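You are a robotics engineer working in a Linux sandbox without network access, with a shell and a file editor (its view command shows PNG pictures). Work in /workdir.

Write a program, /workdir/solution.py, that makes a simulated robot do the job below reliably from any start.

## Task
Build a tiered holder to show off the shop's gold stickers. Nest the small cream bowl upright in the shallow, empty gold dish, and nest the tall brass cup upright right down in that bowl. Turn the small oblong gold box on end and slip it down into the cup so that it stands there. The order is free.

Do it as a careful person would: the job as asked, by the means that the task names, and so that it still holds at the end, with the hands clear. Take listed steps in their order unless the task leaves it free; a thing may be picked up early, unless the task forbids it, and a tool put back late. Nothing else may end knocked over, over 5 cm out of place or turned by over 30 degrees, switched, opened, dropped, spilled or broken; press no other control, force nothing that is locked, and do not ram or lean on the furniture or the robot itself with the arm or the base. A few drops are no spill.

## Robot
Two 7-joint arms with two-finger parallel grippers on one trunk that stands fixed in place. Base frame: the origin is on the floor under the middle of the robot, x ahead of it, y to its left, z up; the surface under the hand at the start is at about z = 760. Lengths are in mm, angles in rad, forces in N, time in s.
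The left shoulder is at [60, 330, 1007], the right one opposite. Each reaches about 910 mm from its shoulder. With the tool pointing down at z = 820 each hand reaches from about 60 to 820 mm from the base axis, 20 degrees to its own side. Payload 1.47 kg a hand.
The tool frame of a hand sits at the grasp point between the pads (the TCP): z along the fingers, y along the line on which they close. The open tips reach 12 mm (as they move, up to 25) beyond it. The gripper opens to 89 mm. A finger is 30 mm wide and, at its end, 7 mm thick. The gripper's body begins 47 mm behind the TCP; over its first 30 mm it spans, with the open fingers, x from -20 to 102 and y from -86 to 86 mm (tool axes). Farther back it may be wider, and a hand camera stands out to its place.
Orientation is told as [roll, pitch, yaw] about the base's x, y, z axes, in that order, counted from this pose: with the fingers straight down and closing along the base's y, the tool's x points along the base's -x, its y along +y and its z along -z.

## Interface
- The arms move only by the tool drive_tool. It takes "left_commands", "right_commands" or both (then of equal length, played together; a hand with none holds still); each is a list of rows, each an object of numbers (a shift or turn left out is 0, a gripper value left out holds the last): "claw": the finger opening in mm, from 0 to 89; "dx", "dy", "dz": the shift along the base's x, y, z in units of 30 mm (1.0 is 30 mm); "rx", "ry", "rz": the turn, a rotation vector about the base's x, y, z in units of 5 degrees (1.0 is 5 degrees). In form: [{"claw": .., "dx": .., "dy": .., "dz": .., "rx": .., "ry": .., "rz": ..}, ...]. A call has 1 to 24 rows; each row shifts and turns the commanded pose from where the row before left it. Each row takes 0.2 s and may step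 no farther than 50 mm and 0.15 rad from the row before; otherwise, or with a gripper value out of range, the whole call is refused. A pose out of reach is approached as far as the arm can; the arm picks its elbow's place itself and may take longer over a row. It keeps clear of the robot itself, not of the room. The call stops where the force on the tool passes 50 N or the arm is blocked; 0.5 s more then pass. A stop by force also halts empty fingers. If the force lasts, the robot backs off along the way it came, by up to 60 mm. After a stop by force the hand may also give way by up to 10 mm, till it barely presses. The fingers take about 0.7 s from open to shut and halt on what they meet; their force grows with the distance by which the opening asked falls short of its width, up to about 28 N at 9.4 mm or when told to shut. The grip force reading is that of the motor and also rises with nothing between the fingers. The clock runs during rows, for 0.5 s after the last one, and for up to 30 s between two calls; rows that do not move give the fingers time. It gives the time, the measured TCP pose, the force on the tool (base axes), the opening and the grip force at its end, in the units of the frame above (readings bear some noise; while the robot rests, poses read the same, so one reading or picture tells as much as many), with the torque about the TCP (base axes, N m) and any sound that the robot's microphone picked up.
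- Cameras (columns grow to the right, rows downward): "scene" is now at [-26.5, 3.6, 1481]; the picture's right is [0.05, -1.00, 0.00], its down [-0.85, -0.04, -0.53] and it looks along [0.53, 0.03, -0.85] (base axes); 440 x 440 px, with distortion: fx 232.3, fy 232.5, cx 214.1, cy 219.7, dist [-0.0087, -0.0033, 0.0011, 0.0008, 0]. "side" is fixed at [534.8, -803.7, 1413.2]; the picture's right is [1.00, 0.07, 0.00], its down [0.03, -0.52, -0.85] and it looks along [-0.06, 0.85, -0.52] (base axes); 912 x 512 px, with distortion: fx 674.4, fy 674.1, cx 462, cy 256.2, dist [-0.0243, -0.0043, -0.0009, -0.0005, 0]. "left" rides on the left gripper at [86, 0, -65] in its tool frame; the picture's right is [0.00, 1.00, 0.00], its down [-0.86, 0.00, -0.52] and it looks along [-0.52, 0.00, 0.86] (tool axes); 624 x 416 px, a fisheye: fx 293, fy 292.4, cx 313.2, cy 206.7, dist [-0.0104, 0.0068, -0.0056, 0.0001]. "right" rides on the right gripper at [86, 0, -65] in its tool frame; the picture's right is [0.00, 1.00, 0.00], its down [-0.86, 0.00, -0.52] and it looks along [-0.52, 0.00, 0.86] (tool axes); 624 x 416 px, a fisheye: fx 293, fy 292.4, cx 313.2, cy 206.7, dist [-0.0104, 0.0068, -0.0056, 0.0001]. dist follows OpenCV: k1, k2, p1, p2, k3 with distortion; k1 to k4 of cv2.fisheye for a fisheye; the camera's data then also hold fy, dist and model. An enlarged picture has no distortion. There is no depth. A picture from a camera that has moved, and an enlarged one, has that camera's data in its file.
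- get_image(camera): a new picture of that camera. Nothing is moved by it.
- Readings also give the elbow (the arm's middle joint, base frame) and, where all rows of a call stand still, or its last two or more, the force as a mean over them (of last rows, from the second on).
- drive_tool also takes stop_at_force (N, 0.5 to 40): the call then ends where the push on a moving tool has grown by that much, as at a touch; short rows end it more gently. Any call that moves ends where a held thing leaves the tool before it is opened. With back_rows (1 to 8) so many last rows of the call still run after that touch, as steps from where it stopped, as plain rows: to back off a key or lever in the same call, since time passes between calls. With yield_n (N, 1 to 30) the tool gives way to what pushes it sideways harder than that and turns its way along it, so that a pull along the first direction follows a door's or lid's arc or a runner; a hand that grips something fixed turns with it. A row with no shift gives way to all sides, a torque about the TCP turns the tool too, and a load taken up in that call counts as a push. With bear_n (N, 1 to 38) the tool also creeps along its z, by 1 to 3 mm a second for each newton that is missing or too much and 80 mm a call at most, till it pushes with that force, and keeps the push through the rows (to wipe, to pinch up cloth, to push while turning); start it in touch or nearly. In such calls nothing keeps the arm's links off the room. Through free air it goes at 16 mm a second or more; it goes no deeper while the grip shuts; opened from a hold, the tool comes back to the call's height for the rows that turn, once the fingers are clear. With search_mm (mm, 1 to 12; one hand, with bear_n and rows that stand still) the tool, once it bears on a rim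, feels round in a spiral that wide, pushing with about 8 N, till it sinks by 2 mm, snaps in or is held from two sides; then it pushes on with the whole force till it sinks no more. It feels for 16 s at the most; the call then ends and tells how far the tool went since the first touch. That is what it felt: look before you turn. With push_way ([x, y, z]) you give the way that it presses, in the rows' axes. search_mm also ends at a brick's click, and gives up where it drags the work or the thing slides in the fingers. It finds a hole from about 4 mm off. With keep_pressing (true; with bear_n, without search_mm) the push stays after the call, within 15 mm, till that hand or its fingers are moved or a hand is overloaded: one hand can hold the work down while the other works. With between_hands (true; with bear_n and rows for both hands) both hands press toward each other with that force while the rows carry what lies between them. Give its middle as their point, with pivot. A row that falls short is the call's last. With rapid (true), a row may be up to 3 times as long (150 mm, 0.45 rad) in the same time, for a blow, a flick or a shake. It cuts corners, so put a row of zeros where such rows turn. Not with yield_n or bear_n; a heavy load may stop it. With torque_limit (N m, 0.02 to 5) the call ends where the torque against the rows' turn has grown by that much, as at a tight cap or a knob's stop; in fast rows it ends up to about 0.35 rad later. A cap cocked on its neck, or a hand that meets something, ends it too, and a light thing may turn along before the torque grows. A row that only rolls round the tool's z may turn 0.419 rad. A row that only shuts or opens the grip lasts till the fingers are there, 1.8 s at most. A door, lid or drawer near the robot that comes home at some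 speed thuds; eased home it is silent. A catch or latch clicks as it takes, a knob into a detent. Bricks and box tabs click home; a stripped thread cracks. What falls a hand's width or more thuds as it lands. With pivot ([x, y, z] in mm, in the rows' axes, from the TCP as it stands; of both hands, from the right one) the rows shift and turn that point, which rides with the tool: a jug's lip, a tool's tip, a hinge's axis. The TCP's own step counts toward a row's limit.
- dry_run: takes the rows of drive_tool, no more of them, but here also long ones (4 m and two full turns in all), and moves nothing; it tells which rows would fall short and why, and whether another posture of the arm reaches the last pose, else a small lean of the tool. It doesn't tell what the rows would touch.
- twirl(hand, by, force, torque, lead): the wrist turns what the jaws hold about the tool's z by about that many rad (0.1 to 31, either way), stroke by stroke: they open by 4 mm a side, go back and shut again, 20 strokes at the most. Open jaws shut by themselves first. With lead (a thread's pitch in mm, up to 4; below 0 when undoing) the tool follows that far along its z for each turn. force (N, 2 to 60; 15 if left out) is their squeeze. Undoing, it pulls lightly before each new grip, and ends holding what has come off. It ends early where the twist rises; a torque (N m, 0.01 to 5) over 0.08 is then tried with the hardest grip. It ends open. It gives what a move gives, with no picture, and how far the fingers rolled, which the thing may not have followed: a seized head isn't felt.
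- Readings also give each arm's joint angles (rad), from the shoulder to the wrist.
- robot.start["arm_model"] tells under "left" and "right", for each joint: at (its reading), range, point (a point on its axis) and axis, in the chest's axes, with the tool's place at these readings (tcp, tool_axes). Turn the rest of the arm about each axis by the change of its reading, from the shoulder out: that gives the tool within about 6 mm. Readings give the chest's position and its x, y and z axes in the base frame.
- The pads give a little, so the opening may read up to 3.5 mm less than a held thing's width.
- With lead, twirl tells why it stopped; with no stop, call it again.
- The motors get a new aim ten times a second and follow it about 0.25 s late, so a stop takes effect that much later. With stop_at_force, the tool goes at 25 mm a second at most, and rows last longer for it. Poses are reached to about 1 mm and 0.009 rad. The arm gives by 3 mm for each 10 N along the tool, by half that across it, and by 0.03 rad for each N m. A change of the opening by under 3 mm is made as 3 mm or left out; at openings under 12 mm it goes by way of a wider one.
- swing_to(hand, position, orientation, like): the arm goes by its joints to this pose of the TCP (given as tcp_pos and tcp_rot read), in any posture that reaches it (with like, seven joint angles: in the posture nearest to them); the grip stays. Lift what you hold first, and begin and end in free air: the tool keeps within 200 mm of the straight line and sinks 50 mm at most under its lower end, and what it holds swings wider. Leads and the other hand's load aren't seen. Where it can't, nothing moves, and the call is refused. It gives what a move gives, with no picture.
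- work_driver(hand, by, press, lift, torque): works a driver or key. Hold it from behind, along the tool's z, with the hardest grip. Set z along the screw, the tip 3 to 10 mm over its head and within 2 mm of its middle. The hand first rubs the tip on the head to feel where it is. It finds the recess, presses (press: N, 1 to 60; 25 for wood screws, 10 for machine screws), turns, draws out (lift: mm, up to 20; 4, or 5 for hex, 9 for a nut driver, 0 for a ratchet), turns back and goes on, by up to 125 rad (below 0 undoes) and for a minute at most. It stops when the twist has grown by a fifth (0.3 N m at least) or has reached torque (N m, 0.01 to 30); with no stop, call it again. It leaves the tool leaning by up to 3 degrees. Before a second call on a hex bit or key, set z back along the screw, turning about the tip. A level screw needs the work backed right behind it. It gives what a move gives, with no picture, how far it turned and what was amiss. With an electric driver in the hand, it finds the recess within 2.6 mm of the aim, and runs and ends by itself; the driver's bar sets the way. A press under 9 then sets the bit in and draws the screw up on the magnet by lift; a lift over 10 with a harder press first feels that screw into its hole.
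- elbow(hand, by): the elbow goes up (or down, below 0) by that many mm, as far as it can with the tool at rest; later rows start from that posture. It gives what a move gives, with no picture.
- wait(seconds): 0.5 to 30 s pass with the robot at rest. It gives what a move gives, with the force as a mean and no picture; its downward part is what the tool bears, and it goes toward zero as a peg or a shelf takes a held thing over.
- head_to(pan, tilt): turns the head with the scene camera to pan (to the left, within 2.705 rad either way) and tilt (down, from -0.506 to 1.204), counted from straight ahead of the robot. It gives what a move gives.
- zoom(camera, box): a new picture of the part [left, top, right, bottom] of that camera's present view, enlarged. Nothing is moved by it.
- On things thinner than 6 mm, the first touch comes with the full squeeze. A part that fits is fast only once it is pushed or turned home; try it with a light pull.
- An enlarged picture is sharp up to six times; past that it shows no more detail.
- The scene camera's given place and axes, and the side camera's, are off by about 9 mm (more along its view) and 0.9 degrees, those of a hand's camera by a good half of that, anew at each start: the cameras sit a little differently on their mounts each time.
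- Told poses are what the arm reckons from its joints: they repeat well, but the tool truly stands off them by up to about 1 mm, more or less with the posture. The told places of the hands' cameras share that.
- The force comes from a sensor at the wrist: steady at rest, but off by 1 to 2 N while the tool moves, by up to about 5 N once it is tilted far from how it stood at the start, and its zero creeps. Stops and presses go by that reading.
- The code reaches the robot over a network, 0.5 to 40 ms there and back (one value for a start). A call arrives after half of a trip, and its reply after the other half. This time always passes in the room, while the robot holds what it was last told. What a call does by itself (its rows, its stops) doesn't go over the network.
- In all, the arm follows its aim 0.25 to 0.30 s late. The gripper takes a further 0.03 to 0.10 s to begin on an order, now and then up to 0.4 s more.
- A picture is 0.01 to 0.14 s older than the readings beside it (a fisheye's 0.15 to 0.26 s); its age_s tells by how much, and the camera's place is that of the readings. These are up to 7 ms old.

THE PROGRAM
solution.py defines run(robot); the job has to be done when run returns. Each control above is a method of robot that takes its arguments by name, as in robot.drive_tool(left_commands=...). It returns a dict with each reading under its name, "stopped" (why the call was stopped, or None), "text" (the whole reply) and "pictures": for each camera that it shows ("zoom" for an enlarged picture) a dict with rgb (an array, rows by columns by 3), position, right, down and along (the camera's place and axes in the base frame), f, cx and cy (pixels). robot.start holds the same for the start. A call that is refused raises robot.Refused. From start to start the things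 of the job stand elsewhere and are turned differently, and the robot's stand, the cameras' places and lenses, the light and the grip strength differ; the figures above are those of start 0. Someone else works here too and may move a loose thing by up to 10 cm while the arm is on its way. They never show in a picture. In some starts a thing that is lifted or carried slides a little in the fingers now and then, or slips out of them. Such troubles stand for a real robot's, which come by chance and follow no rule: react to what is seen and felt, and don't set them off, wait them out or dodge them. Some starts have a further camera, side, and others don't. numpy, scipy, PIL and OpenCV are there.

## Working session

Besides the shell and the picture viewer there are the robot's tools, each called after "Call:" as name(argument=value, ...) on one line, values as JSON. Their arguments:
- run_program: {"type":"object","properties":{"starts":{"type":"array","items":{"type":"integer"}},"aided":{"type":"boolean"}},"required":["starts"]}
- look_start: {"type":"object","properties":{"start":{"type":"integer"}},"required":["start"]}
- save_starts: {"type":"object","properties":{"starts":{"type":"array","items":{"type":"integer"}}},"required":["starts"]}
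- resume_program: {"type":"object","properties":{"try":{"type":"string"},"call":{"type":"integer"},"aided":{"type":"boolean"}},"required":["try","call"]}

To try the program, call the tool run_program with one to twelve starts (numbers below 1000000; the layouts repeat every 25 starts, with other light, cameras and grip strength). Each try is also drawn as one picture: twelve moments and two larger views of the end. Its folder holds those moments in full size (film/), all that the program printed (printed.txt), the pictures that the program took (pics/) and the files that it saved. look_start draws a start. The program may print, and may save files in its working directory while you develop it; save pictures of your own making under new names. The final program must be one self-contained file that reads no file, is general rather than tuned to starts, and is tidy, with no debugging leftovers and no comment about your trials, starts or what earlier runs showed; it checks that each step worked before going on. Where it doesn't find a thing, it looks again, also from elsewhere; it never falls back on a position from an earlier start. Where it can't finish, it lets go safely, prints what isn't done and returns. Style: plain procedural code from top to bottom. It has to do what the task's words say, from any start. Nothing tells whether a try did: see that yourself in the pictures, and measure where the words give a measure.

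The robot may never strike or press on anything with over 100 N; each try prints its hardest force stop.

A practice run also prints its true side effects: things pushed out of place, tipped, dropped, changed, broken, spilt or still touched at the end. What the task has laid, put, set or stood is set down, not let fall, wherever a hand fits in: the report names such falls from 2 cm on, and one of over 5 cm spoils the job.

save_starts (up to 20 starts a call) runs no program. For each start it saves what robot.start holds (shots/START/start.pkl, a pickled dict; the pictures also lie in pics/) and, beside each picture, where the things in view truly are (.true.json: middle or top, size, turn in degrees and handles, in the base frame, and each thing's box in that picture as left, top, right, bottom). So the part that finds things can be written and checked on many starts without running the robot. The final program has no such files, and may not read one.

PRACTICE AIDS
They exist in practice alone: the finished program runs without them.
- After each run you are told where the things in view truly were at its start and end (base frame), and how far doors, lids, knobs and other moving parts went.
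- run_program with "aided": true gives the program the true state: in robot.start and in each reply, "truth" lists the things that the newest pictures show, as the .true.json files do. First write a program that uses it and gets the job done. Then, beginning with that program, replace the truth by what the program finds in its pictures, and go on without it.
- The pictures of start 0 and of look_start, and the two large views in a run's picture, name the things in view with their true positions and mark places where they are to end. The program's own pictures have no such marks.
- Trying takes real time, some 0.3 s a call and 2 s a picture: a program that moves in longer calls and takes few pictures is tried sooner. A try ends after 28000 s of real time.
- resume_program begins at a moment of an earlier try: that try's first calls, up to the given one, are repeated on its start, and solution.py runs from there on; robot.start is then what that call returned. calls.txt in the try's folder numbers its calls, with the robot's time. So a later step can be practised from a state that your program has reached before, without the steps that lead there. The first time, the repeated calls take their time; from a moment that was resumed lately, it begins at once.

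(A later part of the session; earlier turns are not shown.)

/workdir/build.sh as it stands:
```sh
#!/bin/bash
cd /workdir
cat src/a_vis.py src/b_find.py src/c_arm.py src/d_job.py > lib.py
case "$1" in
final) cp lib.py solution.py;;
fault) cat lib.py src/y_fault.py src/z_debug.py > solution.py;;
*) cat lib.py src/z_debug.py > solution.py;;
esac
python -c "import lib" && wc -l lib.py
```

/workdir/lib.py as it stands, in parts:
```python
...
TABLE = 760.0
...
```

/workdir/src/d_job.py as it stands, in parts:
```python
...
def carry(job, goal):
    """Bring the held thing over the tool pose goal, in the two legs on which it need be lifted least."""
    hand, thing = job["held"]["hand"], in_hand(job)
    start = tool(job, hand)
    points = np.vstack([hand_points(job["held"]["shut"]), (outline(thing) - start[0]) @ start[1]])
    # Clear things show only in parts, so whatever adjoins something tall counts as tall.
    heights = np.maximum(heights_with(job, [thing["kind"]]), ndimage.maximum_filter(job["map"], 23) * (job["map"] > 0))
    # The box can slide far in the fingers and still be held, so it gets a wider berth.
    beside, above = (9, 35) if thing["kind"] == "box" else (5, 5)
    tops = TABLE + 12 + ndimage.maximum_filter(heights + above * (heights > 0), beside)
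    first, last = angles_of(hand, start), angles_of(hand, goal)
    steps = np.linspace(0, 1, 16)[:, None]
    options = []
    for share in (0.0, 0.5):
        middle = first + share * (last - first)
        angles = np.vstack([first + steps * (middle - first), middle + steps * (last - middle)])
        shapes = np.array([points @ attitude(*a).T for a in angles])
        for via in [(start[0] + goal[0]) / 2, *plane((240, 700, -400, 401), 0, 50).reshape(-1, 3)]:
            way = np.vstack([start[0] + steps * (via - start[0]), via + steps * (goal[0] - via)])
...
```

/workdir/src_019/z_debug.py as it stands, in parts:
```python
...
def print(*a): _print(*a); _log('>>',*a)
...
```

Call:
run_program(starts=[324,325,326,327,328,329,330,331,332,333,334,335])

```text
start 324: the program ran to its end; ended at 344 s after 211 calls; force stops 0; side effects: none; picture: runs/024_start324/film.png
truly, at the start (base frame, mm): small bowl middle [267.0, -100.0, 784.0], turned 172.0 degrees; coin dish top [240.0, 63.0, 762.0], turned -16.0 degrees; brass cup middle [294.0, 259.0, 810.0], turned 32.0 degrees; bead bowl top [267.0, -100.0, 765.0], turned 172.0 degrees; gold sticker box middle [817.0, 83.0, 775.0], turned -92.0 degrees; brass cup top [294.0, 259.0, 764.0], turned 32.0 degrees; wooden rubber stamp middle [490.0, -100.0, 799.0], turned -90.0 degrees; sticker pack middle [538.0, 255.0, 821.0], turned -90.0 degrees; sticker pack middle [524.0, 250.0, 819.0], turned -90.0 degrees; sticker pack middle [496.0, 245.0, 817.0], turned -90.0 degrees; sticker pack middle [552.0, 263.0, 817.0], turned -90.0 degrees; sticker pack middle [566.0, 248.0, 817.0], turned -90.0 degrees; kraft card middle [500.0, 30.0, 760.0], turned -93.0 degrees; sticker pack middle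 [582.0, 232.0, 825.0], turned -90.0 degrees; sticker pack middle [595.0, 245.0, 819.0], turned -90.0 degrees; sticker pack middle [609.0, 234.0, 822.0], turned -90.0 degrees
truly, at the end (base frame, mm): small bowl middle [240.0, 65.0, 788.0], turned 172.0 degrees; coin dish top [240.0, 63.0, 762.0], turned -16.0 degrees; brass cup middle [240.0, 65.0, 831.0], turned 27.0 degrees; bead bowl top [240.0, 65.0, 769.0], turned 172.0 degrees; gold sticker box middle [237.0, 64.0, 835.0], turned -173.0 degrees; brass cup top [242.0, 65.0, 785.0], turned 27.0 degrees; wrapping cloth middle [339.0, -581.0, 760.0], its own corners [[183.0, -422.0, 761.0], [181.0, -725.0, 761.0], [485.0, -733.0, 761.0], [487.0, -431.0, 761.0]], 100% lying open; postal scale tare button middle [529.0, -655.0, 779.0], slid to -0.0 (shut 0.0, open 2.0); eraser middle [485.0, 775.0, 766.0], turned -20.0 degrees; polishing block middle [400.0, 850.0, 786.0], turned -90.0 degrees; backing card middle [540.0, -360.0, 761.0], turned -92.0 degrees; sticker pack middle [496.0, 245.0, 817.0], turned -90.0 degrees; box lid middle [265.0, 935.0, 857.0], turned -87.0 degrees; postal scale middle [615.0, -600.0, 769.0], turned -90.0 degrees
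truly, parts that move: stamp frame slides from 0 (shut) to 14 (open) mm: -0 at the start, -0 to -0 on the way, -0 at the end; wrapping drawer slides from 0 (shut) to 300 (open) mm: 0 at the start, 0 to 0 on the way, 0 at the end; postal scale tare button slides from 0 (shut) to 2 (open) mm: -0 at the start, -0 to -0 on the way, -0 at the end; tape drawer slides from 0 (shut) to 300 (open) mm: 0 at the start, 0 to 0 on the way, 0 at the end
While working on the cup: the cup is no longer where it was
The bowl stands in the dish.
The cup stands in the bowl.
The box stands in the cup.

start 325: the program ran to its end; ended at 314 s after 193 calls; force stops 0; side effects: none; picture: runs/024_start325/film.png
truly, at the start (base frame, mm): small bowl middle [226.0, -188.0, 784.0], turned -86.0 degrees; coin dish top [379.0, 45.0, 762.0], turned 32.0 degrees; brass cup middle [283.0, 260.0, 810.0], turned -125.0 degrees; bead bowl top [226.0, -188.0, 765.0], turned -86.0 degrees; gold sticker box middle [817.0, -17.0, 775.0], turned -92.0 degrees; brass cup top [283.0, 260.0, 764.0], turned -125.0 degrees; sticker pack middle [496.0, 145.0, 817.0], turned -90.0 degrees; sticker pack middle [524.0, 150.0, 819.0], turned -90.0 degrees; sticker pack middle [538.0, 155.0, 821.0], turned -90.0 degrees; sticker pack middle [552.0, 163.0, 817.0], turned -90.0 degrees; sticker pack middle [566.0, 148.0, 817.0], turned -90.0 degrees; sticker pack middle [582.0, 132.0, 825.0], turned -90.0 degrees; sticker pack middle [595.0, 145.0, 819.0], turned -90.0 degrees; clear tray middle [552.0, 148.0, 785.0], turned -90.0 degrees; sticker pack middle [609.0, 134.0, 822.0], turned -90.0 degrees; coin dish middle [379.0, 45.0, 769.0], turned 32.0 degrees
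truly, at the end (base frame, mm): small bowl middle [379.0, 44.0, 788.0], turned -88.0 degrees; coin dish top [379.0, 45.0, 762.0], turned 32.0 degrees; brass cup middle [378.0, 44.0, 831.0], turned -126.0 degrees; bead bowl top [379.0, 44.0, 769.0], turned -88.0 degrees; gold sticker box middle [376.0, 45.0, 835.0], turned -92.0 degrees; brass cup top [379.0, 43.0, 785.0], turned -126.0 degrees; wrapping cloth middle [339.0, -681.0, 760.0], its own corners [[183.0, -522.0, 761.0], [181.0, -825.0, 761.0], [485.0, -833.0, 761.0], [487.0, -531.0, 761.0]], 100% lying open; box lid middle [265.0, 835.0, 857.0], turned -87.0 degrees; polishing block middle [400.0, 750.0, 786.0], turned -90.0 degrees; eraser middle [485.0, 675.0, 766.0], turned -20.0 degrees; gift box middle [265.0, 835.0, 808.0], turned -87.0 degrees; backing card middle [540.0, -460.0, 761.0], turned -92.0 degrees; polish tin lid middle [400.0, 845.0, 783.0], turned -90.0 degrees; postal scale tare button middle [529.0, -755.0, 779.0], slid to -0.0 (shut 0.0, open 2.0); ink pad middle [540.0, -330.0, 768.0], turned -90.0 degrees; beeswax polish tin middle [400.0, 845.0, 773.0], turned -90.0 degrees
truly, parts that move: wrapping drawer slides from 0 (shut) to 300 (open) mm: 0 at the start, 0 to 0 on the way, 0 at the end; postal scale tare button slides from 0 (shut) to 2 (open) mm: -0 at the start, -0 to -0 on the way, -0 at the end; tape drawer slides from 0 (shut) to 300 (open) mm: 0 at the start, 0 to 0 on the way, 0 at the end; bow notebook cover turns from 0 (shut) to 180 (open) degrees: -0 at the start, -0 to -0 on the way, -0 at the end
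The bowl stands in the dish.
The cup stands in the bowl.
The box stands in the cup.

start 326: the program ran to its end; ended at 294 s after 190 calls; force stops 0; side effects: none; picture: runs/024_start326/film.png
truly, at the start (base frame, mm): small bowl middle [233.0, -161.0, 784.0], turned -96.0 degrees; coin dish top [356.0, 44.0, 762.0], turned 150.0 degrees; brass cup middle [323.0, 244.0, 810.0], turned 85.0 degrees; bead bowl top [233.0, -161.0, 765.0], turned -96.0 degrees; gold sticker box middle [817.0, -17.0, 775.0], turned -92.0 degrees; brass cup top [323.0, 244.0, 764.0], turned 85.0 degrees; wooden rubber stamp middle [490.0, -200.0, 799.0], turned -90.0 degrees; kraft card middle [500.0, -70.0, 760.0], turned -93.0 degrees; sticker pack middle [496.0, 145.0, 817.0], turned -90.0 degrees; sticker pack middle [524.0, 150.0, 819.0], turned -90.0 degrees; sticker pack middle [538.0, 155.0, 821.0], turned -90.0 degrees; sticker pack middle [552.0, 163.0, 817.0], turned -90.0 degrees; sticker pack middle [566.0, 148.0, 817.0], turned -90.0 degrees; coin dish middle [356.0, 44.0, 769.0], turned 150.0 degrees; sticker pack middle [582.0, 132.0, 825.0], turned -90.0 degrees; sticker pack middle [595.0, 145.0, 819.0], turned -90.0 degrees
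truly, at the end (base frame, mm): small bowl middle [358.0, 43.0, 788.0], turned -94.0 degrees; coin dish top [356.0, 44.0, 762.0], turned 150.0 degrees; brass cup middle [358.0, 43.0, 831.0], turned 84.0 degrees; bead bowl top [358.0, 43.0, 769.0], turned -94.0 degrees; gold sticker box middle [356.0, 43.0, 835.0], turned -32.0 degrees; brass cup top [358.0, 43.0, 785.0], turned 84.0 degrees; wrapping cloth middle [339.0, -681.0, 760.0], its own corners [[183.0, -522.0, 761.0], [181.0, -825.0, 761.0], [485.0, -833.0, 761.0], [487.0, -531.0, 761.0]], 100% lying open; box lid middle [265.0, 835.0, 857.0], turned -87.0 degrees; polishing block middle [400.0, 750.0, 786.0], turned -90.0 degrees; eraser middle [485.0, 675.0, 766.0], turned -20.0 degrees; gift box middle [265.0, 835.0, 808.0], turned -87.0 degrees; backing card middle [540.0, -460.0, 761.0], turned -92.0 degrees; polish tin lid middle [400.0, 845.0, 783.0], turned -90.0 degrees; postal scale tare button middle [529.0, -755.0, 779.0], slid to -0.0 (shut 0.0, open 2.0); ink pad middle [540.0, -330.0, 768.0], turned -90.0 degrees; beeswax polish tin middle [400.0, 845.0, 773.0], turned -90.0 degrees
truly, parts that move: wrapping drawer slides from 0 (shut) to 300 (open) mm: 0 at the start, 0 to 0 on the way, 0 at the end; postal scale tare button slides from 0 (shut) to 2 (open) mm: -0 at the start, -0 to -0 on the way, -0 at the end; tape drawer slides from 0 (shut) to 300 (open) mm: 0 at the start, 0 to 0 on the way, 0 at the end
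The bowl stands in the dish.
The cup stands in the bowl.
The box stands in the cup.

start 327: the program ran to its end; ended at 294 s after 189 calls; force stops 0; side effects: none; picture: runs/024_start327/film.png
truly, at the start (base frame, mm): small bowl middle [346.0, -238.0, 784.0], turned -174.0 degrees; coin dish top [367.0, -19.0, 762.0], turned 44.0 degrees; brass cup middle [398.0, 196.0, 810.0], turned -119.0 degrees; bead bowl top [346.0, -238.0, 765.0], turned -174.0 degrees; gold sticker box middle [817.0, 33.0, 775.0], turned -92.0 degrees; brass cup top [398.0, 196.0, 764.0], turned -119.0 degrees; sticker pack middle [496.0, 195.0, 817.0], turned -90.0 degrees; sticker pack middle [524.0, 200.0, 819.0], turned -90.0 degrees; sticker pack middle [538.0, 205.0, 821.0], turned -90.0 degrees; sticker pack middle [552.0, 213.0, 817.0], turned -90.0 degrees; sticker pack middle [582.0, 182.0, 825.0], turned -90.0 degrees; sticker pack middle [566.0, 198.0, 817.0], turned -90.0 degrees; sticker pack middle [595.0, 195.0, 819.0], turned -90.0 degrees; sticker pack middle [609.0, 184.0, 822.0], turned -90.0 degrees; clear tray middle [552.0, 198.0, 785.0], turned -90.0 degrees; wooden rubber stamp middle [490.0, -150.0, 799.0], turned -90.0 degrees
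truly, at the end (base frame, mm): small bowl middle [370.0, -20.0, 788.0], turned 166.0 degrees; coin dish top [367.0, -19.0, 762.0], turned 44.0 degrees; brass cup middle [370.0, -19.0, 831.0], turned -120.0 degrees; bead bowl top [370.0, -20.0, 769.0], turned 166.0 degrees; gold sticker box middle [371.0, -17.0, 835.0], turned -32.0 degrees; brass cup top [370.0, -20.0, 785.0], turned -120.0 degrees; wrapping cloth middle [339.0, -631.0, 760.0], its own corners [[183.0, -472.0, 761.0], [181.0, -775.0, 761.0], [485.0, -783.0, 761.0], [487.0, -481.0, 761.0]], 100% lying open; polishing block middle [400.0, 800.0, 786.0], turned -90.0 degrees; box lid middle [265.0, 885.0, 857.0], turned -87.0 degrees; eraser middle [485.0, 725.0, 766.0], turned -20.0 degrees; postal scale tare button middle [529.0, -705.0, 779.0], slid to -0.0 (shut 0.0, open 2.0); backing card middle [540.0, -410.0, 761.0], turned -92.0 degrees; gift box middle [265.0, 885.0, 808.0], turned -87.0 degrees
truly, parts that move: stamp frame slides from 0 (shut) to 14 (open) mm: -0 at the start, -0 to -0 on the way, -0 at the end; wrapping drawer slides from 0 (shut) to 300 (open) mm: 0 at the start, 0 to 0 on the way, 0 at the end; postal scale tare button slides from 0 (shut) to 2 (open) mm: -0 at the start, -0 to -0 on the way, -0 at the end; tape drawer slides from 0 (shut) to 300 (open) mm: 0 at the start, 0 to 0 on the way, 0 at the end
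The bowl stands in the dish.
The cup stands in the bowl.
The box stands in the cup.

start 328: the program ran to its end; ended at 422 s after 262 calls; force stops 1, the hardest at 50 N; side effects: none; picture: runs/024_start328/film.png
truly, at the start (base frame, mm): small bowl middle [290.0, -234.0, 784.0], turned -164.0 degrees; coin dish top [356.0, -3.0, 762.0], turned 154.0 degrees; brass cup middle [322.0, 244.0, 810.0], turned -34.0 degrees; bead bowl top [290.0, -234.0, 765.0], turned -164.0 degrees; gold sticker box middle [817.0, 33.0, 775.0], turned -92.0 degrees; brass cup top [322.0, 244.0, 764.0], turned -34.0 degrees; sticker pack middle [496.0, 195.0, 817.0], turned -90.0 degrees; sticker pack middle [524.0, 200.0, 819.0], turned -90.0 degrees; sticker pack middle [538.0, 205.0, 821.0], turned -90.0 degrees; sticker pack middle [552.0, 213.0, 817.0], turned -90.0 degrees; sticker pack middle [566.0, 198.0, 817.0], turned -90.0 degrees; sticker pack middle [582.0, 182.0, 825.0], turned -90.0 degrees; sticker pack middle [595.0, 195.0, 819.0], turned -90.0 degrees; sticker pack middle [609.0, 184.0, 822.0], turned -90.0 degrees; clear tray middle [552.0, 198.0, 785.0], turned -90.0 degrees; wooden rubber stamp middle [490.0, -150.0, 799.0], turned -90.0 degrees
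truly, at the end (base frame, mm): small bowl middle [355.0, 2.0, 788.0], turned -165.0 degrees; coin dish top [356.0, -3.0, 762.0], turned 154.0 degrees; brass cup middle [355.0, 2.0, 831.0], turned -36.0 degrees; bead bowl top [355.0, 2.0, 769.0], turned -165.0 degrees; gold sticker box middle [353.0, 2.0, 835.0], turned -83.0 degrees; brass cup top [356.0, 1.0, 785.0], turned -36.0 degrees; wrapping cloth middle [339.0, -631.0, 760.0], its own corners [[183.0, -472.0, 761.0], [181.0, -775.0, 761.0], [485.0, -783.0, 761.0], [487.0, -481.0, 761.0]], 100% lying open; polishing block middle [400.0, 800.0, 786.0], turned -90.0 degrees; box lid middle [265.0, 885.0, 857.0], turned -87.0 degrees; eraser middle [485.0, 725.0, 766.0], turned -20.0 degrees; postal scale tare button middle [529.0, -705.0, 779.0], slid to -0.0 (shut 0.0, open 2.0); backing card middle [540.0, -410.0, 761.0], turned -92.0 degrees; gift box middle [265.0, 885.0, 808.0], turned -87.0 degrees; card drawer middle [380.0, 683.0, 659.0], slid to 0.0 (shut 0.0, open 300.0)
truly, parts that move: card drawer slides from 0 (shut) to 300 (open) mm: 0 at the start, 0 to 0 on the way, 0 at the end; stamp frame slides from 0 (shut) to 14 (open) mm: -0 at the start, -0 to -0 on the way, -0 at the end; wrapping drawer slides from 0 (shut) to 300 (open) mm: 0 at the start, 0 to 0 on the way, 0 at the end; postal scale tare button slides from 0 (shut) to 2 (open) mm: -0 at the start, -0 to -0 on the way, -0 at the end; tape drawer slides from 0 (shut) to 300 (open) mm: 0 at the start, 0 to 0 on the way, 0 at the end
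While working on the box: stopped in row 5 (left hand): the held thing left the tool; the commanded pose is now the measured one
While working on the box: stopped in row 3 (left hand): the held thing left the tool; the commanded pose is now the measured one
While working on the box: stopped in row 2 (left hand): the force on the tool passed its limit at 50 N (the readings are from after the stop); the commanded pose is now the measured one
The bowl stands in the dish.
The cup stands in the bowl.
The box stands in the cup.

start 329: the program ran to its end; ended at 434 s after 254 calls; force stops 0; side effects: none; picture: runs/024_start329/film.png
truly, at the start (base frame, mm): small bowl middle [298.0, -125.0, 784.0], turned 119.0 degrees; coin dish top [242.0, 107.0, 762.0], turned -16.0 degrees; brass cup middle [409.0, 211.0, 810.0], turned 173.0 degrees; bead bowl top [298.0, -125.0, 765.0], turned 119.0 degrees; gold sticker box middle [817.0, 83.0, 775.0], turned -92.0 degrees; brass cup top [409.0, 211.0, 764.0], turned 173.0 degrees; sticker pack middle [496.0, 245.0, 817.0], turned -90.0 degrees; sticker pack middle [524.0, 250.0, 819.0], turned -90.0 degrees; sticker pack middle [538.0, 255.0, 821.0], turned -90.0 degrees; sticker pack middle [552.0, 263.0, 817.0], turned -90.0 degrees; sticker pack middle [582.0, 232.0, 825.0], turned -90.0 degrees; sticker pack middle [566.0, 248.0, 817.0], turned -90.0 degrees; wooden rubber stamp middle [490.0, -100.0, 799.0], turned -90.0 degrees; sticker pack middle [595.0, 245.0, 819.0], turned -90.0 degrees; sticker pack middle [609.0, 234.0, 822.0], turned -90.0 degrees; clear tray middle [552.0, 248.0, 785.0], turned -90.0 degrees
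truly, at the end (base frame, mm): small bowl middle [242.0, 108.0, 788.0], turned 119.0 degrees; coin dish top [242.0, 107.0, 762.0], turned -16.0 degrees; brass cup middle [242.0, 108.0, 831.0], turned 173.0 degrees; bead bowl top [242.0, 108.0, 769.0], turned 119.0 degrees; gold sticker box middle [239.0, 110.0, 835.0], turned -11.0 degrees; brass cup top [243.0, 108.0, 785.0], turned 173.0 degrees; wrapping cloth middle [339.0, -581.0, 760.0], its own corners [[183.0, -422.0, 761.0], [181.0, -725.0, 761.0], [485.0, -733.0, 761.0], [487.0, -431.0, 761.0]], 100% lying open; postal scale tare button middle [529.0, -655.0, 779.0], slid to -0.0 (shut 0.0, open 2.0); eraser middle [485.0, 775.0, 766.0], turned -20.0 degrees; polishing block middle [400.0, 850.0, 786.0], turned -90.0 degrees; backing card middle [540.0, -360.0, 761.0], turned -92.0 degrees; sticker pack middle [496.0, 245.0, 817.0], turned -90.0 degrees; postal scale middle [615.0, -600.0, 769.0], turned -90.0 degrees; box lid middle [265.0, 935.0, 857.0], turned -87.0 degrees
truly, parts that move: stamp frame slides from 0 (shut) to 14 (open) mm: -0 at the start, -0 to -0 on the way, -0 at the end; wrapping drawer slides from 0 (shut) to 300 (open) mm: 0 at the start, 0 to 0 on the way, 0 at the end; postal scale tare button slides from 0 (shut) to 2 (open) mm: -0 at the start, -0 to -0 on the way, -0 at the end; tape drawer slides from 0 (shut) to 300 (open) mm: 0 at the start, 0 to 0 on the way, 0 at the end
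While working on the box: stopped in row 4 (left hand): the held thing left the tool; the commanded pose is now the measured one
The bowl stands in the dish.
The cup stands in the bowl.
The box stands in the cup.

start 330: the program ran to its end; ended at 307 s after 191 calls; force stops 0; side effects: none; picture: runs/024_start330/film.png
truly, at the start (base frame, mm): small bowl middle [327.0, -181.0, 784.0], turned 76.0 degrees; coin dish top [380.0, -8.0, 762.0], turned -171.0 degrees; brass cup middle [416.0, 275.0, 810.0], turned -17.0 degrees; bead bowl top [327.0, -181.0, 765.0], turned 76.0 degrees; gold sticker box middle [817.0, 83.0, 775.0], turned -92.0 degrees; brass cup top [416.0, 275.0, 764.0], turned -17.0 degrees; wooden rubber stamp middle [490.0, -100.0, 799.0], turned -90.0 degrees; coin dish middle [380.0, -8.0, 769.0], turned -171.0 degrees; sticker pack middle [496.0, 245.0, 817.0], turned -90.0 degrees; sticker pack middle [524.0, 250.0, 819.0], turned -90.0 degrees; sticker pack middle [538.0, 255.0, 821.0], turned -90.0 degrees; kraft card middle [500.0, 30.0, 760.0], turned -93.0 degrees; ink pad middle [540.0, -230.0, 768.0], turned -90.0 degrees; sticker pack middle [552.0, 263.0, 817.0], turned -90.0 degrees; sticker pack middle [566.0, 248.0, 817.0], turned -90.0 degrees; sticker pack middle [582.0, 232.0, 825.0], turned -90.0 degrees
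truly, at the end (base frame, mm): small bowl middle [376.0, -6.0, 788.0], turned 93.0 degrees; coin dish top [380.0, -8.0, 762.0], turned -171.0 degrees; brass cup middle [376.0, -6.0, 831.0], turned -12.0 degrees; bead bowl top [376.0, -6.0, 769.0], turned 93.0 degrees; gold sticker box middle [379.0, -7.0, 835.0], turned 148.0 degrees; brass cup top [375.0, -5.0, 785.0], turned -12.0 degrees; wrapping cloth middle [339.0, -581.0, 760.0], its own corners [[183.0, -422.0, 761.0], [181.0, -725.0, 761.0], [485.0, -733.0, 761.0], [487.0, -431.0, 761.0]], 100% lying open; postal scale tare button middle [529.0, -655.0, 779.0], slid to -0.0 (shut 0.0, open 2.0); eraser middle [485.0, 775.0, 766.0], turned -20.0 degrees; backing card middle [540.0, -360.0, 761.0], turned -92.0 degrees; polishing block middle [400.0, 850.0, 786.0], turned -90.0 degrees; sticker pack middle [496.0, 245.0, 817.0], turned -90.0 degrees; postal scale middle [615.0, -600.0, 769.0], turned -90.0 degrees; box lid middle [265.0, 935.0, 857.0], turned -87.0 degrees
truly, parts that move: stamp frame slides from 0 (shut) to 14 (open) mm: -0 at the start, -0 to -0 on the way, -0 at the end; wrapping drawer slides from 0 (shut) to 300 (open) mm: 0 at the start, 0 to 0 on the way, 0 at the end; postal scale tare button slides from 0 (shut) to 2 (open) mm: -0 at the start, -0 to -0 on the way, -0 at the end; tape drawer slides from 0 (shut) to 300 (open) mm: 0 at the start, 0 to 0 on the way, 0 at the end
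The bowl stands in the dish.
The cup stands in the bowl.
The box stands in the cup.

start 331: the program ran to its end; ended at 431 s after 269 calls; force stops 0; side effects: none; picture: runs/024_start331/film.png
truly, at the start (base frame, mm): small bowl middle [307.0, -253.0, 784.0], turned 72.0 degrees; coin dish top [339.0, 16.0, 762.0], turned -6.0 degrees; brass cup middle [266.0, 180.0, 810.0], turned 75.0 degrees; bead bowl top [307.0, -253.0, 765.0], turned 72.0 degrees; gold sticker box middle [817.0, 33.0, 775.0], turned -92.0 degrees; brass cup top [266.0, 180.0, 764.0], turned 75.0 degrees; wooden rubber stamp middle [490.0, -150.0, 799.0], turned -90.0 degrees; ink pad middle [540.0, -280.0, 768.0], turned -90.0 degrees; kraft card middle [500.0, -20.0, 760.0], turned -93.0 degrees; coin dish middle [339.0, 16.0, 769.0], turned -6.0 degrees; sticker pack middle [496.0, 195.0, 817.0], turned -90.0 degrees; sticker pack middle [524.0, 200.0, 819.0], turned -90.0 degrees; greeting card box middle [699.0, -98.0, 793.0], turned -90.0 degrees; sticker pack middle [538.0, 205.0, 821.0], turned -90.0 degrees; sticker pack middle [552.0, 213.0, 817.0], turned -90.0 degrees; greeting card box middle [699.0, -98.0, 771.0], turned -90.0 degrees
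truly, at the end (base frame, mm): small bowl middle [342.0, 17.0, 788.0], turned 92.0 degrees; coin dish top [339.0, 16.0, 762.0], turned -6.0 degrees; brass cup middle [342.0, 17.0, 831.0], turned 79.0 degrees; bead bowl top [342.0, 17.0, 769.0], turned 92.0 degrees; gold sticker box middle [342.0, 14.0, 835.0], turned -68.0 degrees; brass cup top [343.0, 17.0, 785.0], turned 79.0 degrees; wrapping cloth middle [339.0, -631.0, 760.0], its own corners [[183.0, -472.0, 761.0], [181.0, -775.0, 761.0], [485.0, -783.0, 761.0], [487.0, -481.0, 761.0]], 100% lying open; eraser middle [485.0, 725.0, 766.0], turned -20.0 degrees; postal scale tare button middle [529.0, -705.0, 779.0], slid to -0.0 (shut 0.0, open 2.0); backing card middle [540.0, -410.0, 761.0], turned -92.0 degrees; card drawer middle [380.0, 683.0, 659.0], slid to 0.0 (shut 0.0, open 300.0)
truly, parts that move: stamp frame slides from 0 (shut) to 14 (open) mm: -0 at the start, -0 to -0 on the way, -0 at the end; wrapping drawer slides from 0 (shut) to 300 (open) mm: 0 at the start, 0 to 0 on the way, 0 at the end; postal scale tare button slides from 0 (shut) to 2 (open) mm: -0 at the start, -0 to -0 on the way, -0 at the end; tape drawer slides from 0 (shut) to 300 (open) mm: 0 at the start, 0 to 0 on the way, 0 at the end; card drawer slides from 0 (shut) to 300 (open) mm: 0 at the start, 0 to 0 on the way, 0 at the end
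While working on the bowl: the fingers missed the bowl
While working on the box: stopped in row 5 (left hand): the held thing left the tool; the commanded pose is now the measured one
The bowl stands in the dish.
The cup stands in the bowl.
The box stands in the cup.

start 332: the program ran to its end; ended at 302 s after 190 calls; force stops 0; side effects: none; picture: runs/024_start332/film.png
truly, at the start (base frame, mm): small bowl middle [338.0, -186.0, 784.0], turned 175.0 degrees; coin dish top [334.0, 10.0, 762.0], turned 5.0 degrees; brass cup middle [245.0, 211.0, 810.0], turned 85.0 degrees; bead bowl top [338.0, -186.0, 765.0], turned 175.0 degrees; gold sticker box middle [817.0, 33.0, 775.0], turned -92.0 degrees; brass cup top [245.0, 211.0, 764.0], turned 85.0 degrees; sticker pack middle [496.0, 195.0, 817.0], turned -90.0 degrees; wooden rubber stamp middle [490.0, -150.0, 799.0], turned -90.0 degrees; sticker pack middle [524.0, 200.0, 819.0], turned -90.0 degrees; sticker pack middle [538.0, 205.0, 821.0], turned -90.0 degrees; sticker pack middle [552.0, 213.0, 817.0], turned -90.0 degrees; sticker pack middle [566.0, 198.0, 817.0], turned -90.0 degrees; sticker pack middle [582.0, 182.0, 825.0], turned -90.0 degrees; sticker pack middle [595.0, 195.0, 819.0], turned -90.0 degrees; kraft card middle [500.0, -20.0, 760.0], turned -93.0 degrees; sticker pack middle [609.0, 184.0, 822.0], turned -90.0 degrees
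truly, at the end (base frame, mm): small bowl middle [335.0, 11.0, 788.0], turned 134.0 degrees; coin dish top [334.0, 10.0, 762.0], turned 5.0 degrees; brass cup middle [335.0, 11.0, 831.0], turned 85.0 degrees; bead bowl top [335.0, 11.0, 769.0], turned 134.0 degrees; gold sticker box middle [335.0, 10.0, 835.0], turned -12.0 degrees; brass cup top [335.0, 11.0, 785.0], turned 85.0 degrees; wrapping cloth middle [339.0, -631.0, 760.0], its own corners [[183.0, -472.0, 761.0], [181.0, -775.0, 761.0], [485.0, -783.0, 761.0], [487.0, -481.0, 761.0]], 100% lying open; polishing block middle [400.0, 800.0, 786.0], turned -90.0 degrees; box lid middle [265.0, 885.0, 857.0], turned -87.0 degrees; eraser middle [485.0, 725.0, 766.0], turned -20.0 degrees; postal scale tare button middle [529.0, -705.0, 779.0], slid to -0.0 (shut 0.0, open 2.0); backing card middle [540.0, -410.0, 761.0], turned -92.0 degrees; gift box middle [265.0, 885.0, 808.0], turned -87.0 degrees; card drawer middle [380.0, 683.0, 659.0], slid to 0.0 (shut 0.0, open 300.0)
truly, parts that move: stamp frame slides from 0 (shut) to 14 (open) mm: -0 at the start, -0 to -0 on the way, -0 at the end; wrapping drawer slides from 0 (shut) to 300 (open) mm: 0 at the start, 0 to 0 on the way, 0 at the end; postal scale tare button slides from 0 (shut) to 2 (open) mm: -0 at the start, -0 to -0 on the way, -0 at the end; card drawer slides from 0 (shut) to 300 (open) mm: 0 at the start, 0 to 0 on the way, 0 at the end; tape drawer slides from 0 (shut) to 300 (open) mm: 0 at the start, 0 to 0 on the way, 0 at the end
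The bowl stands in the dish.
The cup stands in the bowl.
The box stands in the cup.

start 333: the program ran to its end; ended at 299 s after 190 calls; force stops 0; side effects: none; picture: runs/024_start333/film.png
truly, at the start (base frame, mm): small bowl middle [235.0, -218.0, 784.0], turned -78.0 degrees; coin dish top [338.0, -1.0, 762.0], turned -45.0 degrees; brass cup middle [401.0, 221.0, 810.0], turned -145.0 degrees; bead bowl top [235.0, -218.0, 765.0], turned -78.0 degrees; gold sticker box middle [817.0, 33.0, 775.0], turned -92.0 degrees; brass cup top [401.0, 221.0, 764.0], turned -145.0 degrees; sticker pack middle [496.0, 195.0, 817.0], turned -90.0 degrees; sticker pack middle [524.0, 200.0, 819.0], turned -90.0 degrees; sticker pack middle [538.0, 205.0, 821.0], turned -90.0 degrees; sticker pack middle [552.0, 213.0, 817.0], turned -90.0 degrees; sticker pack middle [566.0, 198.0, 817.0], turned -90.0 degrees; sticker pack middle [582.0, 182.0, 825.0], turned -90.0 degrees; wooden rubber stamp middle [490.0, -150.0, 799.0], turned -90.0 degrees; coin dish middle [338.0, -1.0, 769.0], turned -45.0 degrees; sticker pack middle [595.0, 195.0, 819.0], turned -90.0 degrees; sticker pack middle [609.0, 184.0, 822.0], turned -90.0 degrees
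truly, at the end (base frame, mm): small bowl middle [339.0, 1.0, 788.0], turned -59.0 degrees; coin dish top [338.0, -1.0, 762.0], turned -45.0 degrees; brass cup middle [339.0, 1.0, 831.0], turned -146.0 degrees; bead bowl top [339.0, 1.0, 769.0], turned -59.0 degrees; gold sticker box middle [336.0, 0.0, 835.0], turned -12.0 degrees; brass cup top [340.0, 2.0, 785.0], turned -146.0 degrees; wrapping cloth middle [339.0, -631.0, 760.0], its own corners [[183.0, -472.0, 761.0], [181.0, -775.0, 761.0], [485.0, -783.0, 761.0], [487.0, -481.0, 761.0]], 100% lying open; polishing block middle [400.0, 800.0, 786.0], turned -90.0 degrees; box lid middle [265.0, 885.0, 857.0], turned -87.0 degrees; eraser middle [485.0, 725.0, 766.0], turned -20.0 degrees; postal scale tare button middle [529.0, -705.0, 779.0], slid to -0.0 (shut 0.0, open 2.0); backing card middle [540.0, -410.0, 761.0], turned -92.0 degrees; gift box middle [265.0, 885.0, 808.0], turned -87.0 degrees; card drawer middle [380.0, 683.0, 659.0], slid to 0.0 (shut 0.0, open 300.0)
truly, parts that move: card drawer slides from 0 (shut) to 300 (open) mm: 0 at the start, 0 to 0 on the way, 0 at the end; stamp frame slides from 0 (shut) to 14 (open) mm: -0 at the start, -0 to -0 on the way, -0 at the end; wrapping drawer slides from 0 (shut) to 300 (open) mm: 0 at the start, 0 to 0 on the way, 0 at the end; postal scale tare button slides from 0 (shut) to 2 (open) mm: -0 at the start, -0 to -0 on the way, -0 at the end; tape drawer slides from 0 (shut) to 300 (open) mm: 0 at the start, 0 to 0 on the way, 0 at the end
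The bowl stands in the dish.
The cup stands in the bowl.
The box stands in the cup.

start 334: the program ran to its end; ended at 348 s after 217 calls; force stops 0; side effects: none; picture: runs/024_start334/film.png
truly, at the start (base frame, mm): small bowl middle [299.0, -252.0, 784.0], turned -76.0 degrees; coin dish top [261.0, -8.0, 762.0], turned -119.0 degrees; brass cup middle [338.0, 199.0, 810.0], turned 40.0 degrees; bead bowl top [299.0, -252.0, 765.0], turned -76.0 degrees; gold sticker box middle [817.0, -17.0, 775.0], turned -92.0 degrees; brass cup top [338.0, 199.0, 764.0], turned 40.0 degrees; sticker pack middle [496.0, 145.0, 817.0], turned -90.0 degrees; sticker pack middle [524.0, 150.0, 819.0], turned -90.0 degrees; sticker pack middle [538.0, 155.0, 821.0], turned -90.0 degrees; sticker pack middle [552.0, 163.0, 817.0], turned -90.0 degrees; sticker pack middle [566.0, 148.0, 817.0], turned -90.0 degrees; sticker pack middle [582.0, 132.0, 825.0], turned -90.0 degrees; sticker pack middle [595.0, 145.0, 819.0], turned -90.0 degrees; sticker pack middle [609.0, 134.0, 822.0], turned -90.0 degrees; clear tray middle [552.0, 148.0, 785.0], turned -90.0 degrees; wooden rubber stamp middle [490.0, -200.0, 799.0], turned -90.0 degrees
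truly, at the end (base frame, mm): small bowl middle [261.0, -8.0, 788.0], turned -76.0 degrees; coin dish top [261.0, -8.0, 762.0], turned -119.0 degrees; brass cup middle [261.0, -8.0, 831.0], turned 38.0 degrees; bead bowl top [261.0, -8.0, 769.0], turned -76.0 degrees; gold sticker box middle [262.0, -2.0, 835.0], turned -171.0 degrees; brass cup top [261.0, -10.0, 785.0], turned 38.0 degrees; wrapping cloth middle [339.0, -681.0, 760.0], its own corners [[183.0, -522.0, 761.0], [181.0, -825.0, 761.0], [485.0, -833.0, 761.0], [487.0, -531.0, 761.0]], 100% lying open; box lid middle [265.0, 835.0, 857.0], turned -87.0 degrees; polishing block middle [400.0, 750.0, 786.0], turned -90.0 degrees; eraser middle [485.0, 675.0, 766.0], turned -20.0 degrees; gift box middle [265.0, 835.0, 808.0], turned -87.0 degrees; backing card middle [540.0, -460.0, 761.0], turned -92.0 degrees; polish tin lid middle [400.0, 845.0, 783.0], turned -90.0 degrees; postal scale tare button middle [529.0, -755.0, 779.0], slid to -0.0 (shut 0.0, open 2.0); ink pad middle [540.0, -330.0, 768.0], turned -90.0 degrees; beeswax polish tin middle [400.0, 845.0, 773.0], turned -90.0 degrees
truly, parts that move: wrapping drawer slides from 0 (shut) to 300 (open) mm: 0 at the start, 0 to 0 on the way, 0 at the end; postal scale tare button slides from 0 (shut) to 2 (open) mm: -0 at the start, -0 to -0 on the way, -0 at the end; tape drawer slides from 0 (shut) to 300 (open) mm: 0 at the start, 0 to 0 on the way, 0 at the end
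While working on the cup: the cup is no longer where it was
While working on the cup: the cup is no longer where it was
The bowl stands in the dish.
The cup stands in the bowl.
The box stands in the cup.

start 335: the program ran to its end; ended at 336 s after 216 calls; force stops 0; side effects: none; picture: runs/024_start335/film.png
truly, at the start (base frame, mm): small bowl middle [356.0, -242.0, 784.0], turned -170.0 degrees; coin dish top [280.0, -50.0, 762.0], turned 118.0 degrees; brass cup middle [299.0, 152.0, 810.0], turned -173.0 degrees; bead bowl top [356.0, -242.0, 765.0], turned -170.0 degrees; gold sticker box middle [817.0, 33.0, 775.0], turned -92.0 degrees; brass cup top [299.0, 152.0, 764.0], turned -173.0 degrees; sticker pack middle [496.0, 195.0, 817.0], turned -90.0 degrees; sticker pack middle [524.0, 200.0, 819.0], turned -90.0 degrees; sticker pack middle [538.0, 205.0, 821.0], turned -90.0 degrees; sticker pack middle [582.0, 182.0, 825.0], turned -90.0 degrees; sticker pack middle [552.0, 213.0, 817.0], turned -90.0 degrees; sticker pack middle [566.0, 198.0, 817.0], turned -90.0 degrees; sticker pack middle [595.0, 195.0, 819.0], turned -90.0 degrees; sticker pack middle [609.0, 184.0, 822.0], turned -90.0 degrees; clear tray middle [552.0, 198.0, 785.0], turned -90.0 degrees; kraft card middle [500.0, -20.0, 760.0], turned -93.0 degrees
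truly, at the end (base frame, mm): small bowl middle [282.0, -49.0, 788.0], turned -172.0 degrees; coin dish top [280.0, -50.0, 762.0], turned 118.0 degrees; brass cup middle [281.0, -48.0, 831.0], turned -174.0 degrees; bead bowl top [282.0, -49.0, 769.0], turned -172.0 degrees; gold sticker box middle [280.0, -47.0, 835.0], turned -32.0 degrees; brass cup top [283.0, -49.0, 785.0], turned -174.0 degrees; wrapping cloth middle [339.0, -631.0, 760.0], its own corners [[183.0, -472.0, 761.0], [181.0, -775.0, 761.0], [485.0, -783.0, 761.0], [487.0, -481.0, 761.0]], 100% lying open; polishing block middle [400.0, 800.0, 786.0], turned -90.0 degrees; box lid middle [265.0, 885.0, 857.0], turned -87.0 degrees; eraser middle [485.0, 725.0, 766.0], turned -20.0 degrees; postal scale tare button middle [529.0, -705.0, 779.0], slid to -0.0 (shut 0.0, open 2.0); backing card middle [540.0, -410.0, 761.0], turned -92.0 degrees; gift box middle [265.0, 885.0, 808.0], turned -87.0 degrees; card drawer middle [380.0, 683.0, 659.0], slid to 0.0 (shut 0.0, open 300.0)
truly, parts that move: stamp frame slides from 0 (shut) to 14 (open) mm: -0 at the start, -0 to -0 on the way, -0 at the end; wrapping drawer slides from 0 (shut) to 300 (open) mm: 0 at the start, 0 to 0 on the way, 0 at the end; postal scale tare button slides from 0 (shut) to 2 (open) mm: -0 at the start, -0 to -0 on the way, -0 at the end; card drawer slides from 0 (shut) to 300 (open) mm: 0 at the start, 0 to 0 on the way, 0 at the end
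While working on the bowl: the fingers missed the bowl
The bowl stands in the dish.
The cup stands in the bowl.
The box stands in the cup.
```

```bash
cd /workdir && awk '$1>=134' runs/024_start328/calls.txt | awk '{printf "%s:%s:%s ", $1,$2,substr($4,1,5)}'; echo; ls runs/024_start328/pics | grep png | tr '\n' ' '
```

```text
134:196.1:drive 135:198.0:swing 136:200.3:drive 137:201.4:wait 138:201.4:get_i 139:202.5:drive 140:204.8:drive 141:207.8:drive 142:212.2:drive 143:217.1:drive 144:220.2:drive 145:221.6:drive 146:222.9:drive 147:223.7:drive 148:225.1:swing 149:226.1:wait 150:226.1:get_i 151:227.9:drive 152:228.9:wait 153:228.9:get_i 154:235.6:swing 155:236.6:drive 156:237.6:wait 157:237.6:get_i 158:239.5:drive 159:240.6:wait 160:240.6:get_i 161:251.4:drive 162:252.4:drive 163:255.8:swing 164:257.4:drive 165:258.4:wait 166:258.4:get_i 167:259.6:drive 168:261.7:drive 169:263.5:drive 170:267.9:drive 171:269.1:drive 172:271.5:drive 173:272.6:drive 174:274.0:drive 175:275.2:drive 176:277.9:swing 177:278.6:drive 178:279.6:wait 179:279.6:get_i 180:281.5:drive 181:282.5:wait 182:282.5:get_i 183:292.6:drive 184:293.4:drive 185:295.2:swing 186:296.8:drive 187:297.8:wait 188:297.8:get_i 189:298.9:drive 190:301.0:drive 191:302.7:drive 192:306.5:drive 193:307.3:drive 194:308.4:drive 195:313.2:drive 196:314.2:wait 197:314.2:get_i 198:319.6:drive 199:320.4:drive 200:322.0:drive 201:322.9:drive 202:324.3:drive 203:325.8:drive 204:328.4:swing 205:329.2:drive 206:330.2:wait 207:330.2:get_i 208:331.8:drive 209:332.8:wait 210:332.8:get_i 211:336.2:drive 212:336.9:drive 213:338.1:swing 214:339.0:drive 215:340.1:wait 216:340.1:get_i 217:341.1:drive 218:343.3:drive 219:344.2:drive 220:345.6:drive 221:346.6:drive 222:347.5:drive 223:349.1:drive 224:350.5:drive 225:351.5:drive 226:352.8:swing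 227:353.5:drive 228:354.5:wait 229:354.5:get_i 230:356.3:drive 231:357.3:wait 232:357.3:get_i 233:370.3:drive 234:371.1:drive 235:375.4:swing 236:376.4:drive 237:377.4:wait 238:377.4:get_i 239:378.4:drive 240:380.6:drive 241:381.5:drive 242:383.0:drive 243:384.4:drive 244:387.2:drive 245:389.5:drive 246:390.5:wait 247:390.5:get_i 248:397.3:drive 249:402.9:drive 250:404.4:drive 251:405.4:drive 252:406.8:drive 253:407.8:drive 254:411.3:swing 255:412.3:drive 256:413.3:wait 257:413.3:get_i 258:415.1:drive 259:416.1:wait 260:416.1:get_i 261:419.6:drive 262:422.1:swing 
000_left.png 000_right.png 000_scene.png 000_side.png 005_right.png 008_right.png 012_right.png 015_right.png 019_right.png 022_right.png 026_right.png 031_left.png 035_left.png 039_left.png 042_left.png 046_left.png 049_left.png 053_left.png 058_left.png 061_left.png 069_right.png 072_right.png 080_right.png 091_right.png 103_right.png 106_right.png 113_left.png 117_left.png 124_left.png 135_left.png 146_left.png 149_left.png 154_left.png 157_left.png 164_left.png 178_left.png 181_left.png 186_left.png 189_left.png 196_left.png 210_left.png 214_left.png 221_left.png 231_left.png 241_left.png 245_left.png 251_left.png 265_left.png 268_left.png 275_left.png 285_left.png 296_left.png 299_left.png 
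```

```bash
cd /workdir && cat > solution.py <<'EOF'
def run(robot):
    def show(r):
        print(r["t"], r["left_tcp_pos"], r["left_tcp_rot"], "w", r["left_grip_width"], "F", r["left_wrist_force"], (r["stopped"] or "")[:70])
    def box():
        r = robot.get_image(camera="left")
        print([(t["centre"], t["tilt"], t["foot_top_z"]) for t in r.get("truth", []) if "centre" in t and t["name"] == "gold sticker box"])
    show(robot.start)
    box()
    for n in range(6):
        show(robot.drive_tool(left_commands=[{"dz": 2 / 30}]))
    box()
EOF
```

```text
(no output)
```

Call:
resume_program(try="024_start328", call=221, aided=true)

```text
start 328: the program ran to its end; ended at 351 s after 8 calls; force stops 0; side effects: gold foil pack is still touched; picture: runs/025_start328/film.png
truly, at the start (base frame, mm): small bowl middle [290.0, -234.0, 784.0], turned -164.0 degrees; coin dish top [356.0, -3.0, 762.0], turned 154.0 degrees; brass cup middle [322.0, 244.0, 810.0], turned -34.0 degrees; bead bowl top [290.0, -234.0, 765.0], turned -164.0 degrees; gold sticker box middle [817.0, 33.0, 775.0], turned -92.0 degrees; brass cup top [322.0, 244.0, 764.0], turned -34.0 degrees; sticker pack middle [496.0, 195.0, 817.0], turned -90.0 degrees; sticker pack middle [524.0, 200.0, 819.0], turned -90.0 degrees; sticker pack middle [538.0, 205.0, 821.0], turned -90.0 degrees; sticker pack middle [552.0, 213.0, 817.0], turned -90.0 degrees; sticker pack middle [566.0, 198.0, 817.0], turned -90.0 degrees; sticker pack middle [582.0, 182.0, 825.0], turned -90.0 degrees; sticker pack middle [595.0, 195.0, 819.0], turned -90.0 degrees; sticker pack middle [609.0, 184.0, 822.0], turned -90.0 degrees; clear tray middle [552.0, 198.0, 785.0], turned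 -90.0 degrees; wooden rubber stamp middle [490.0, -150.0, 799.0], turned -90.0 degrees
truly, at the end (base frame, mm): small bowl middle [355.0, 2.0, 788.0], turned -165.0 degrees; coin dish top [356.0, -3.0, 762.0], turned 154.0 degrees; brass cup middle [355.0, 2.0, 831.0], turned -36.0 degrees; bead bowl top [355.0, 2.0, 769.0], turned -165.0 degrees; gold sticker box middle [388.0, 200.0, 821.0], turned -42.0 degrees; brass cup top [356.0, 1.0, 785.0], turned -36.0 degrees; sticker pack middle [496.0, 195.0, 817.0], turned -90.0 degrees; sticker pack middle [524.0, 200.0, 819.0], turned -90.0 degrees; sticker pack middle [538.0, 205.0, 821.0], turned -90.0 degrees; sticker pack middle [552.0, 213.0, 817.0], turned -90.0 degrees; sticker pack middle [566.0, 198.0, 817.0], turned -90.0 degrees; clear tray middle [552.0, 198.0, 785.0], turned -90.0 degrees; sticker pack middle [582.0, 182.0, 825.0], turned -90.0 degrees; sticker pack middle [595.0, 195.0, 819.0], turned -90.0 degrees; sticker pack middle [609.0, 184.0, 822.0], turned -90.0 degrees; tape drawer middle [380.0, 140.0, 659.0], slid to 0.0 (shut 0.0, open 300.0)
truly, parts that move: card drawer slides from 0 (shut) to 300 (open) mm: 0 at the start, 0 to 0 on the way, 0 at the end; stamp frame slides from 0 (shut) to 14 (open) mm: -0 at the start, -0 to -0 on the way, -0 at the end; wrapping drawer slides from 0 (shut) to 300 (open) mm: 0 at the start, 0 to 0 on the way, 0 at the end; postal scale tare button slides from 0 (shut) to 2 (open) mm: -0 at the start, -0 to -0 on the way, -0 at the end; tape drawer slides from 0 (shut) to 300 (open) mm: 0 at the start, 0 to 0 on the way, 0 at the end
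346.6 [389.7, 199.4, 877.5] [0.0, 0.001, 2.417] w 30.8 F [0.2, 0.1, 0.3] 
[([389.0, 201.0, 810.0], 92, [760.0, 861.0])]
347.4 [389.8, 199.5, 879.5] [0.0, 0.001, 2.417] w 30.4 F [-0.1, -0.2, 0.1] 
348.2 [389.7, 199.4, 881.5] [0.0, 0.001, 2.417] w 30.4 F [0.2, -0.1, -0.3] 
348.9 [389.9, 199.3, 883.3] [0.0, 0.001, 2.417] w 30.4 F [0.0, -0.2, -0.3] 
349.7 [389.8, 199.3, 885.3] [0.0, 0.001, 2.417] w 30.4 F [0.0, -0.2, -0.2] 
350.4 [390.1, 199.1, 887.4] [0.0, 0.001, 2.417] w 30.4 F [0.2, -0.1, -0.4] 
351.2 [389.9, 199.2, 890.0] [0.0, 0.001, 2.417] w 30.4 F [0.0, 0.0, 0.0] 
[([388.0, 200.0, 820.0], 90, [770.0, 871.0])]
```

```bash
cd /workdir && ./build.sh final >/dev/null; cat runs/025_start328/printed.txt
```

```text
346.6 [389.7, 199.4, 877.5] [0.0, 0.001, 2.417] w 30.8 F [0.2, 0.1, 0.3] 
[([389.0, 201.0, 810.0], 92, [760.0, 861.0])]
347.4 [389.8, 199.5, 879.5] [0.0, 0.001, 2.417] w 30.4 F [-0.1, -0.2, 0.1] 
348.2 [389.7, 199.4, 881.5] [0.0, 0.001, 2.417] w 30.4 F [0.2, -0.1, -0.3] 
348.9 [389.9, 199.3, 883.3] [0.0, 0.001, 2.417] w 30.4 F [0.0, -0.2, -0.3] 
349.7 [389.8, 199.3, 885.3] [0.0, 0.001, 2.417] w 30.4 F [0.0, -0.2, -0.2] 
350.4 [390.1, 199.1, 887.4] [0.0, 0.001, 2.417] w 30.4 F [0.2, -0.1, -0.4] 
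351.2 [389.9, 199.2, 890.0] [0.0, 0.001, 2.417] w 30.4 F [0.0, 0.0, 0.0] 
[([388.0, 200.0, 820.0], 90, [770.0, 871.0])]
```

```bash
cd /workdir && python - <<'EOF'
p='src/d_job.py'; s=open(p).read()
old='''    beside, above = (9, 35) if thing["kind"] == "box" else (5, 5)
    tops = TABLE + 12 + ndimage.maximum_filter(heights + above * (heights > 0), beside)
'''
new='''    beside, above = (9, 42) if thing["kind"] == "box" else (5, 12)
    tops = TABLE + above + ndimage.maximum_filter(heights + 5 * (heights > 0), beside)
'''
assert old in s
open(p,'w').write(s.replace(old,new))
EOF
./build.sh; sed -n '/^def carry/,/^def see_held/p' solution.py | head -16
```

```text
1160 lib.py
def carry(job, goal):
    """Bring the held thing over the tool pose goal, in the two legs on which it need be lifted least."""
    hand, thing = job["held"]["hand"], in_hand(job)
    start = tool(job, hand)
    points = np.vstack([hand_points(job["held"]["shut"]), (outline(thing) - start[0]) @ start[1]])
    # Clear things show only in parts, so whatever adjoins something tall counts as tall.
    heights = np.maximum(heights_with(job, [thing["kind"]]), ndimage.maximum_filter(job["map"], 23) * (job["map"] > 0))
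    # The box can slide far in the fingers and still be held, so it gets a wider berth.
    beside, above = (9, 42) if thing["kind"] == "box" else (5, 12)
    tops = TABLE + above + ndimage.maximum_filter(heights + 5 * (heights > 0), beside)
    first, last = angles_of(hand, start), angles_of(hand, goal)
    steps = np.linspace(0, 1, 16)[:, None]
    options = []
    for share in (0.0, 0.5):
        middle = first + share * (last - first)
        angles = np.vstack([first + steps * (middle - first), middle + steps * (last - middle)])
```

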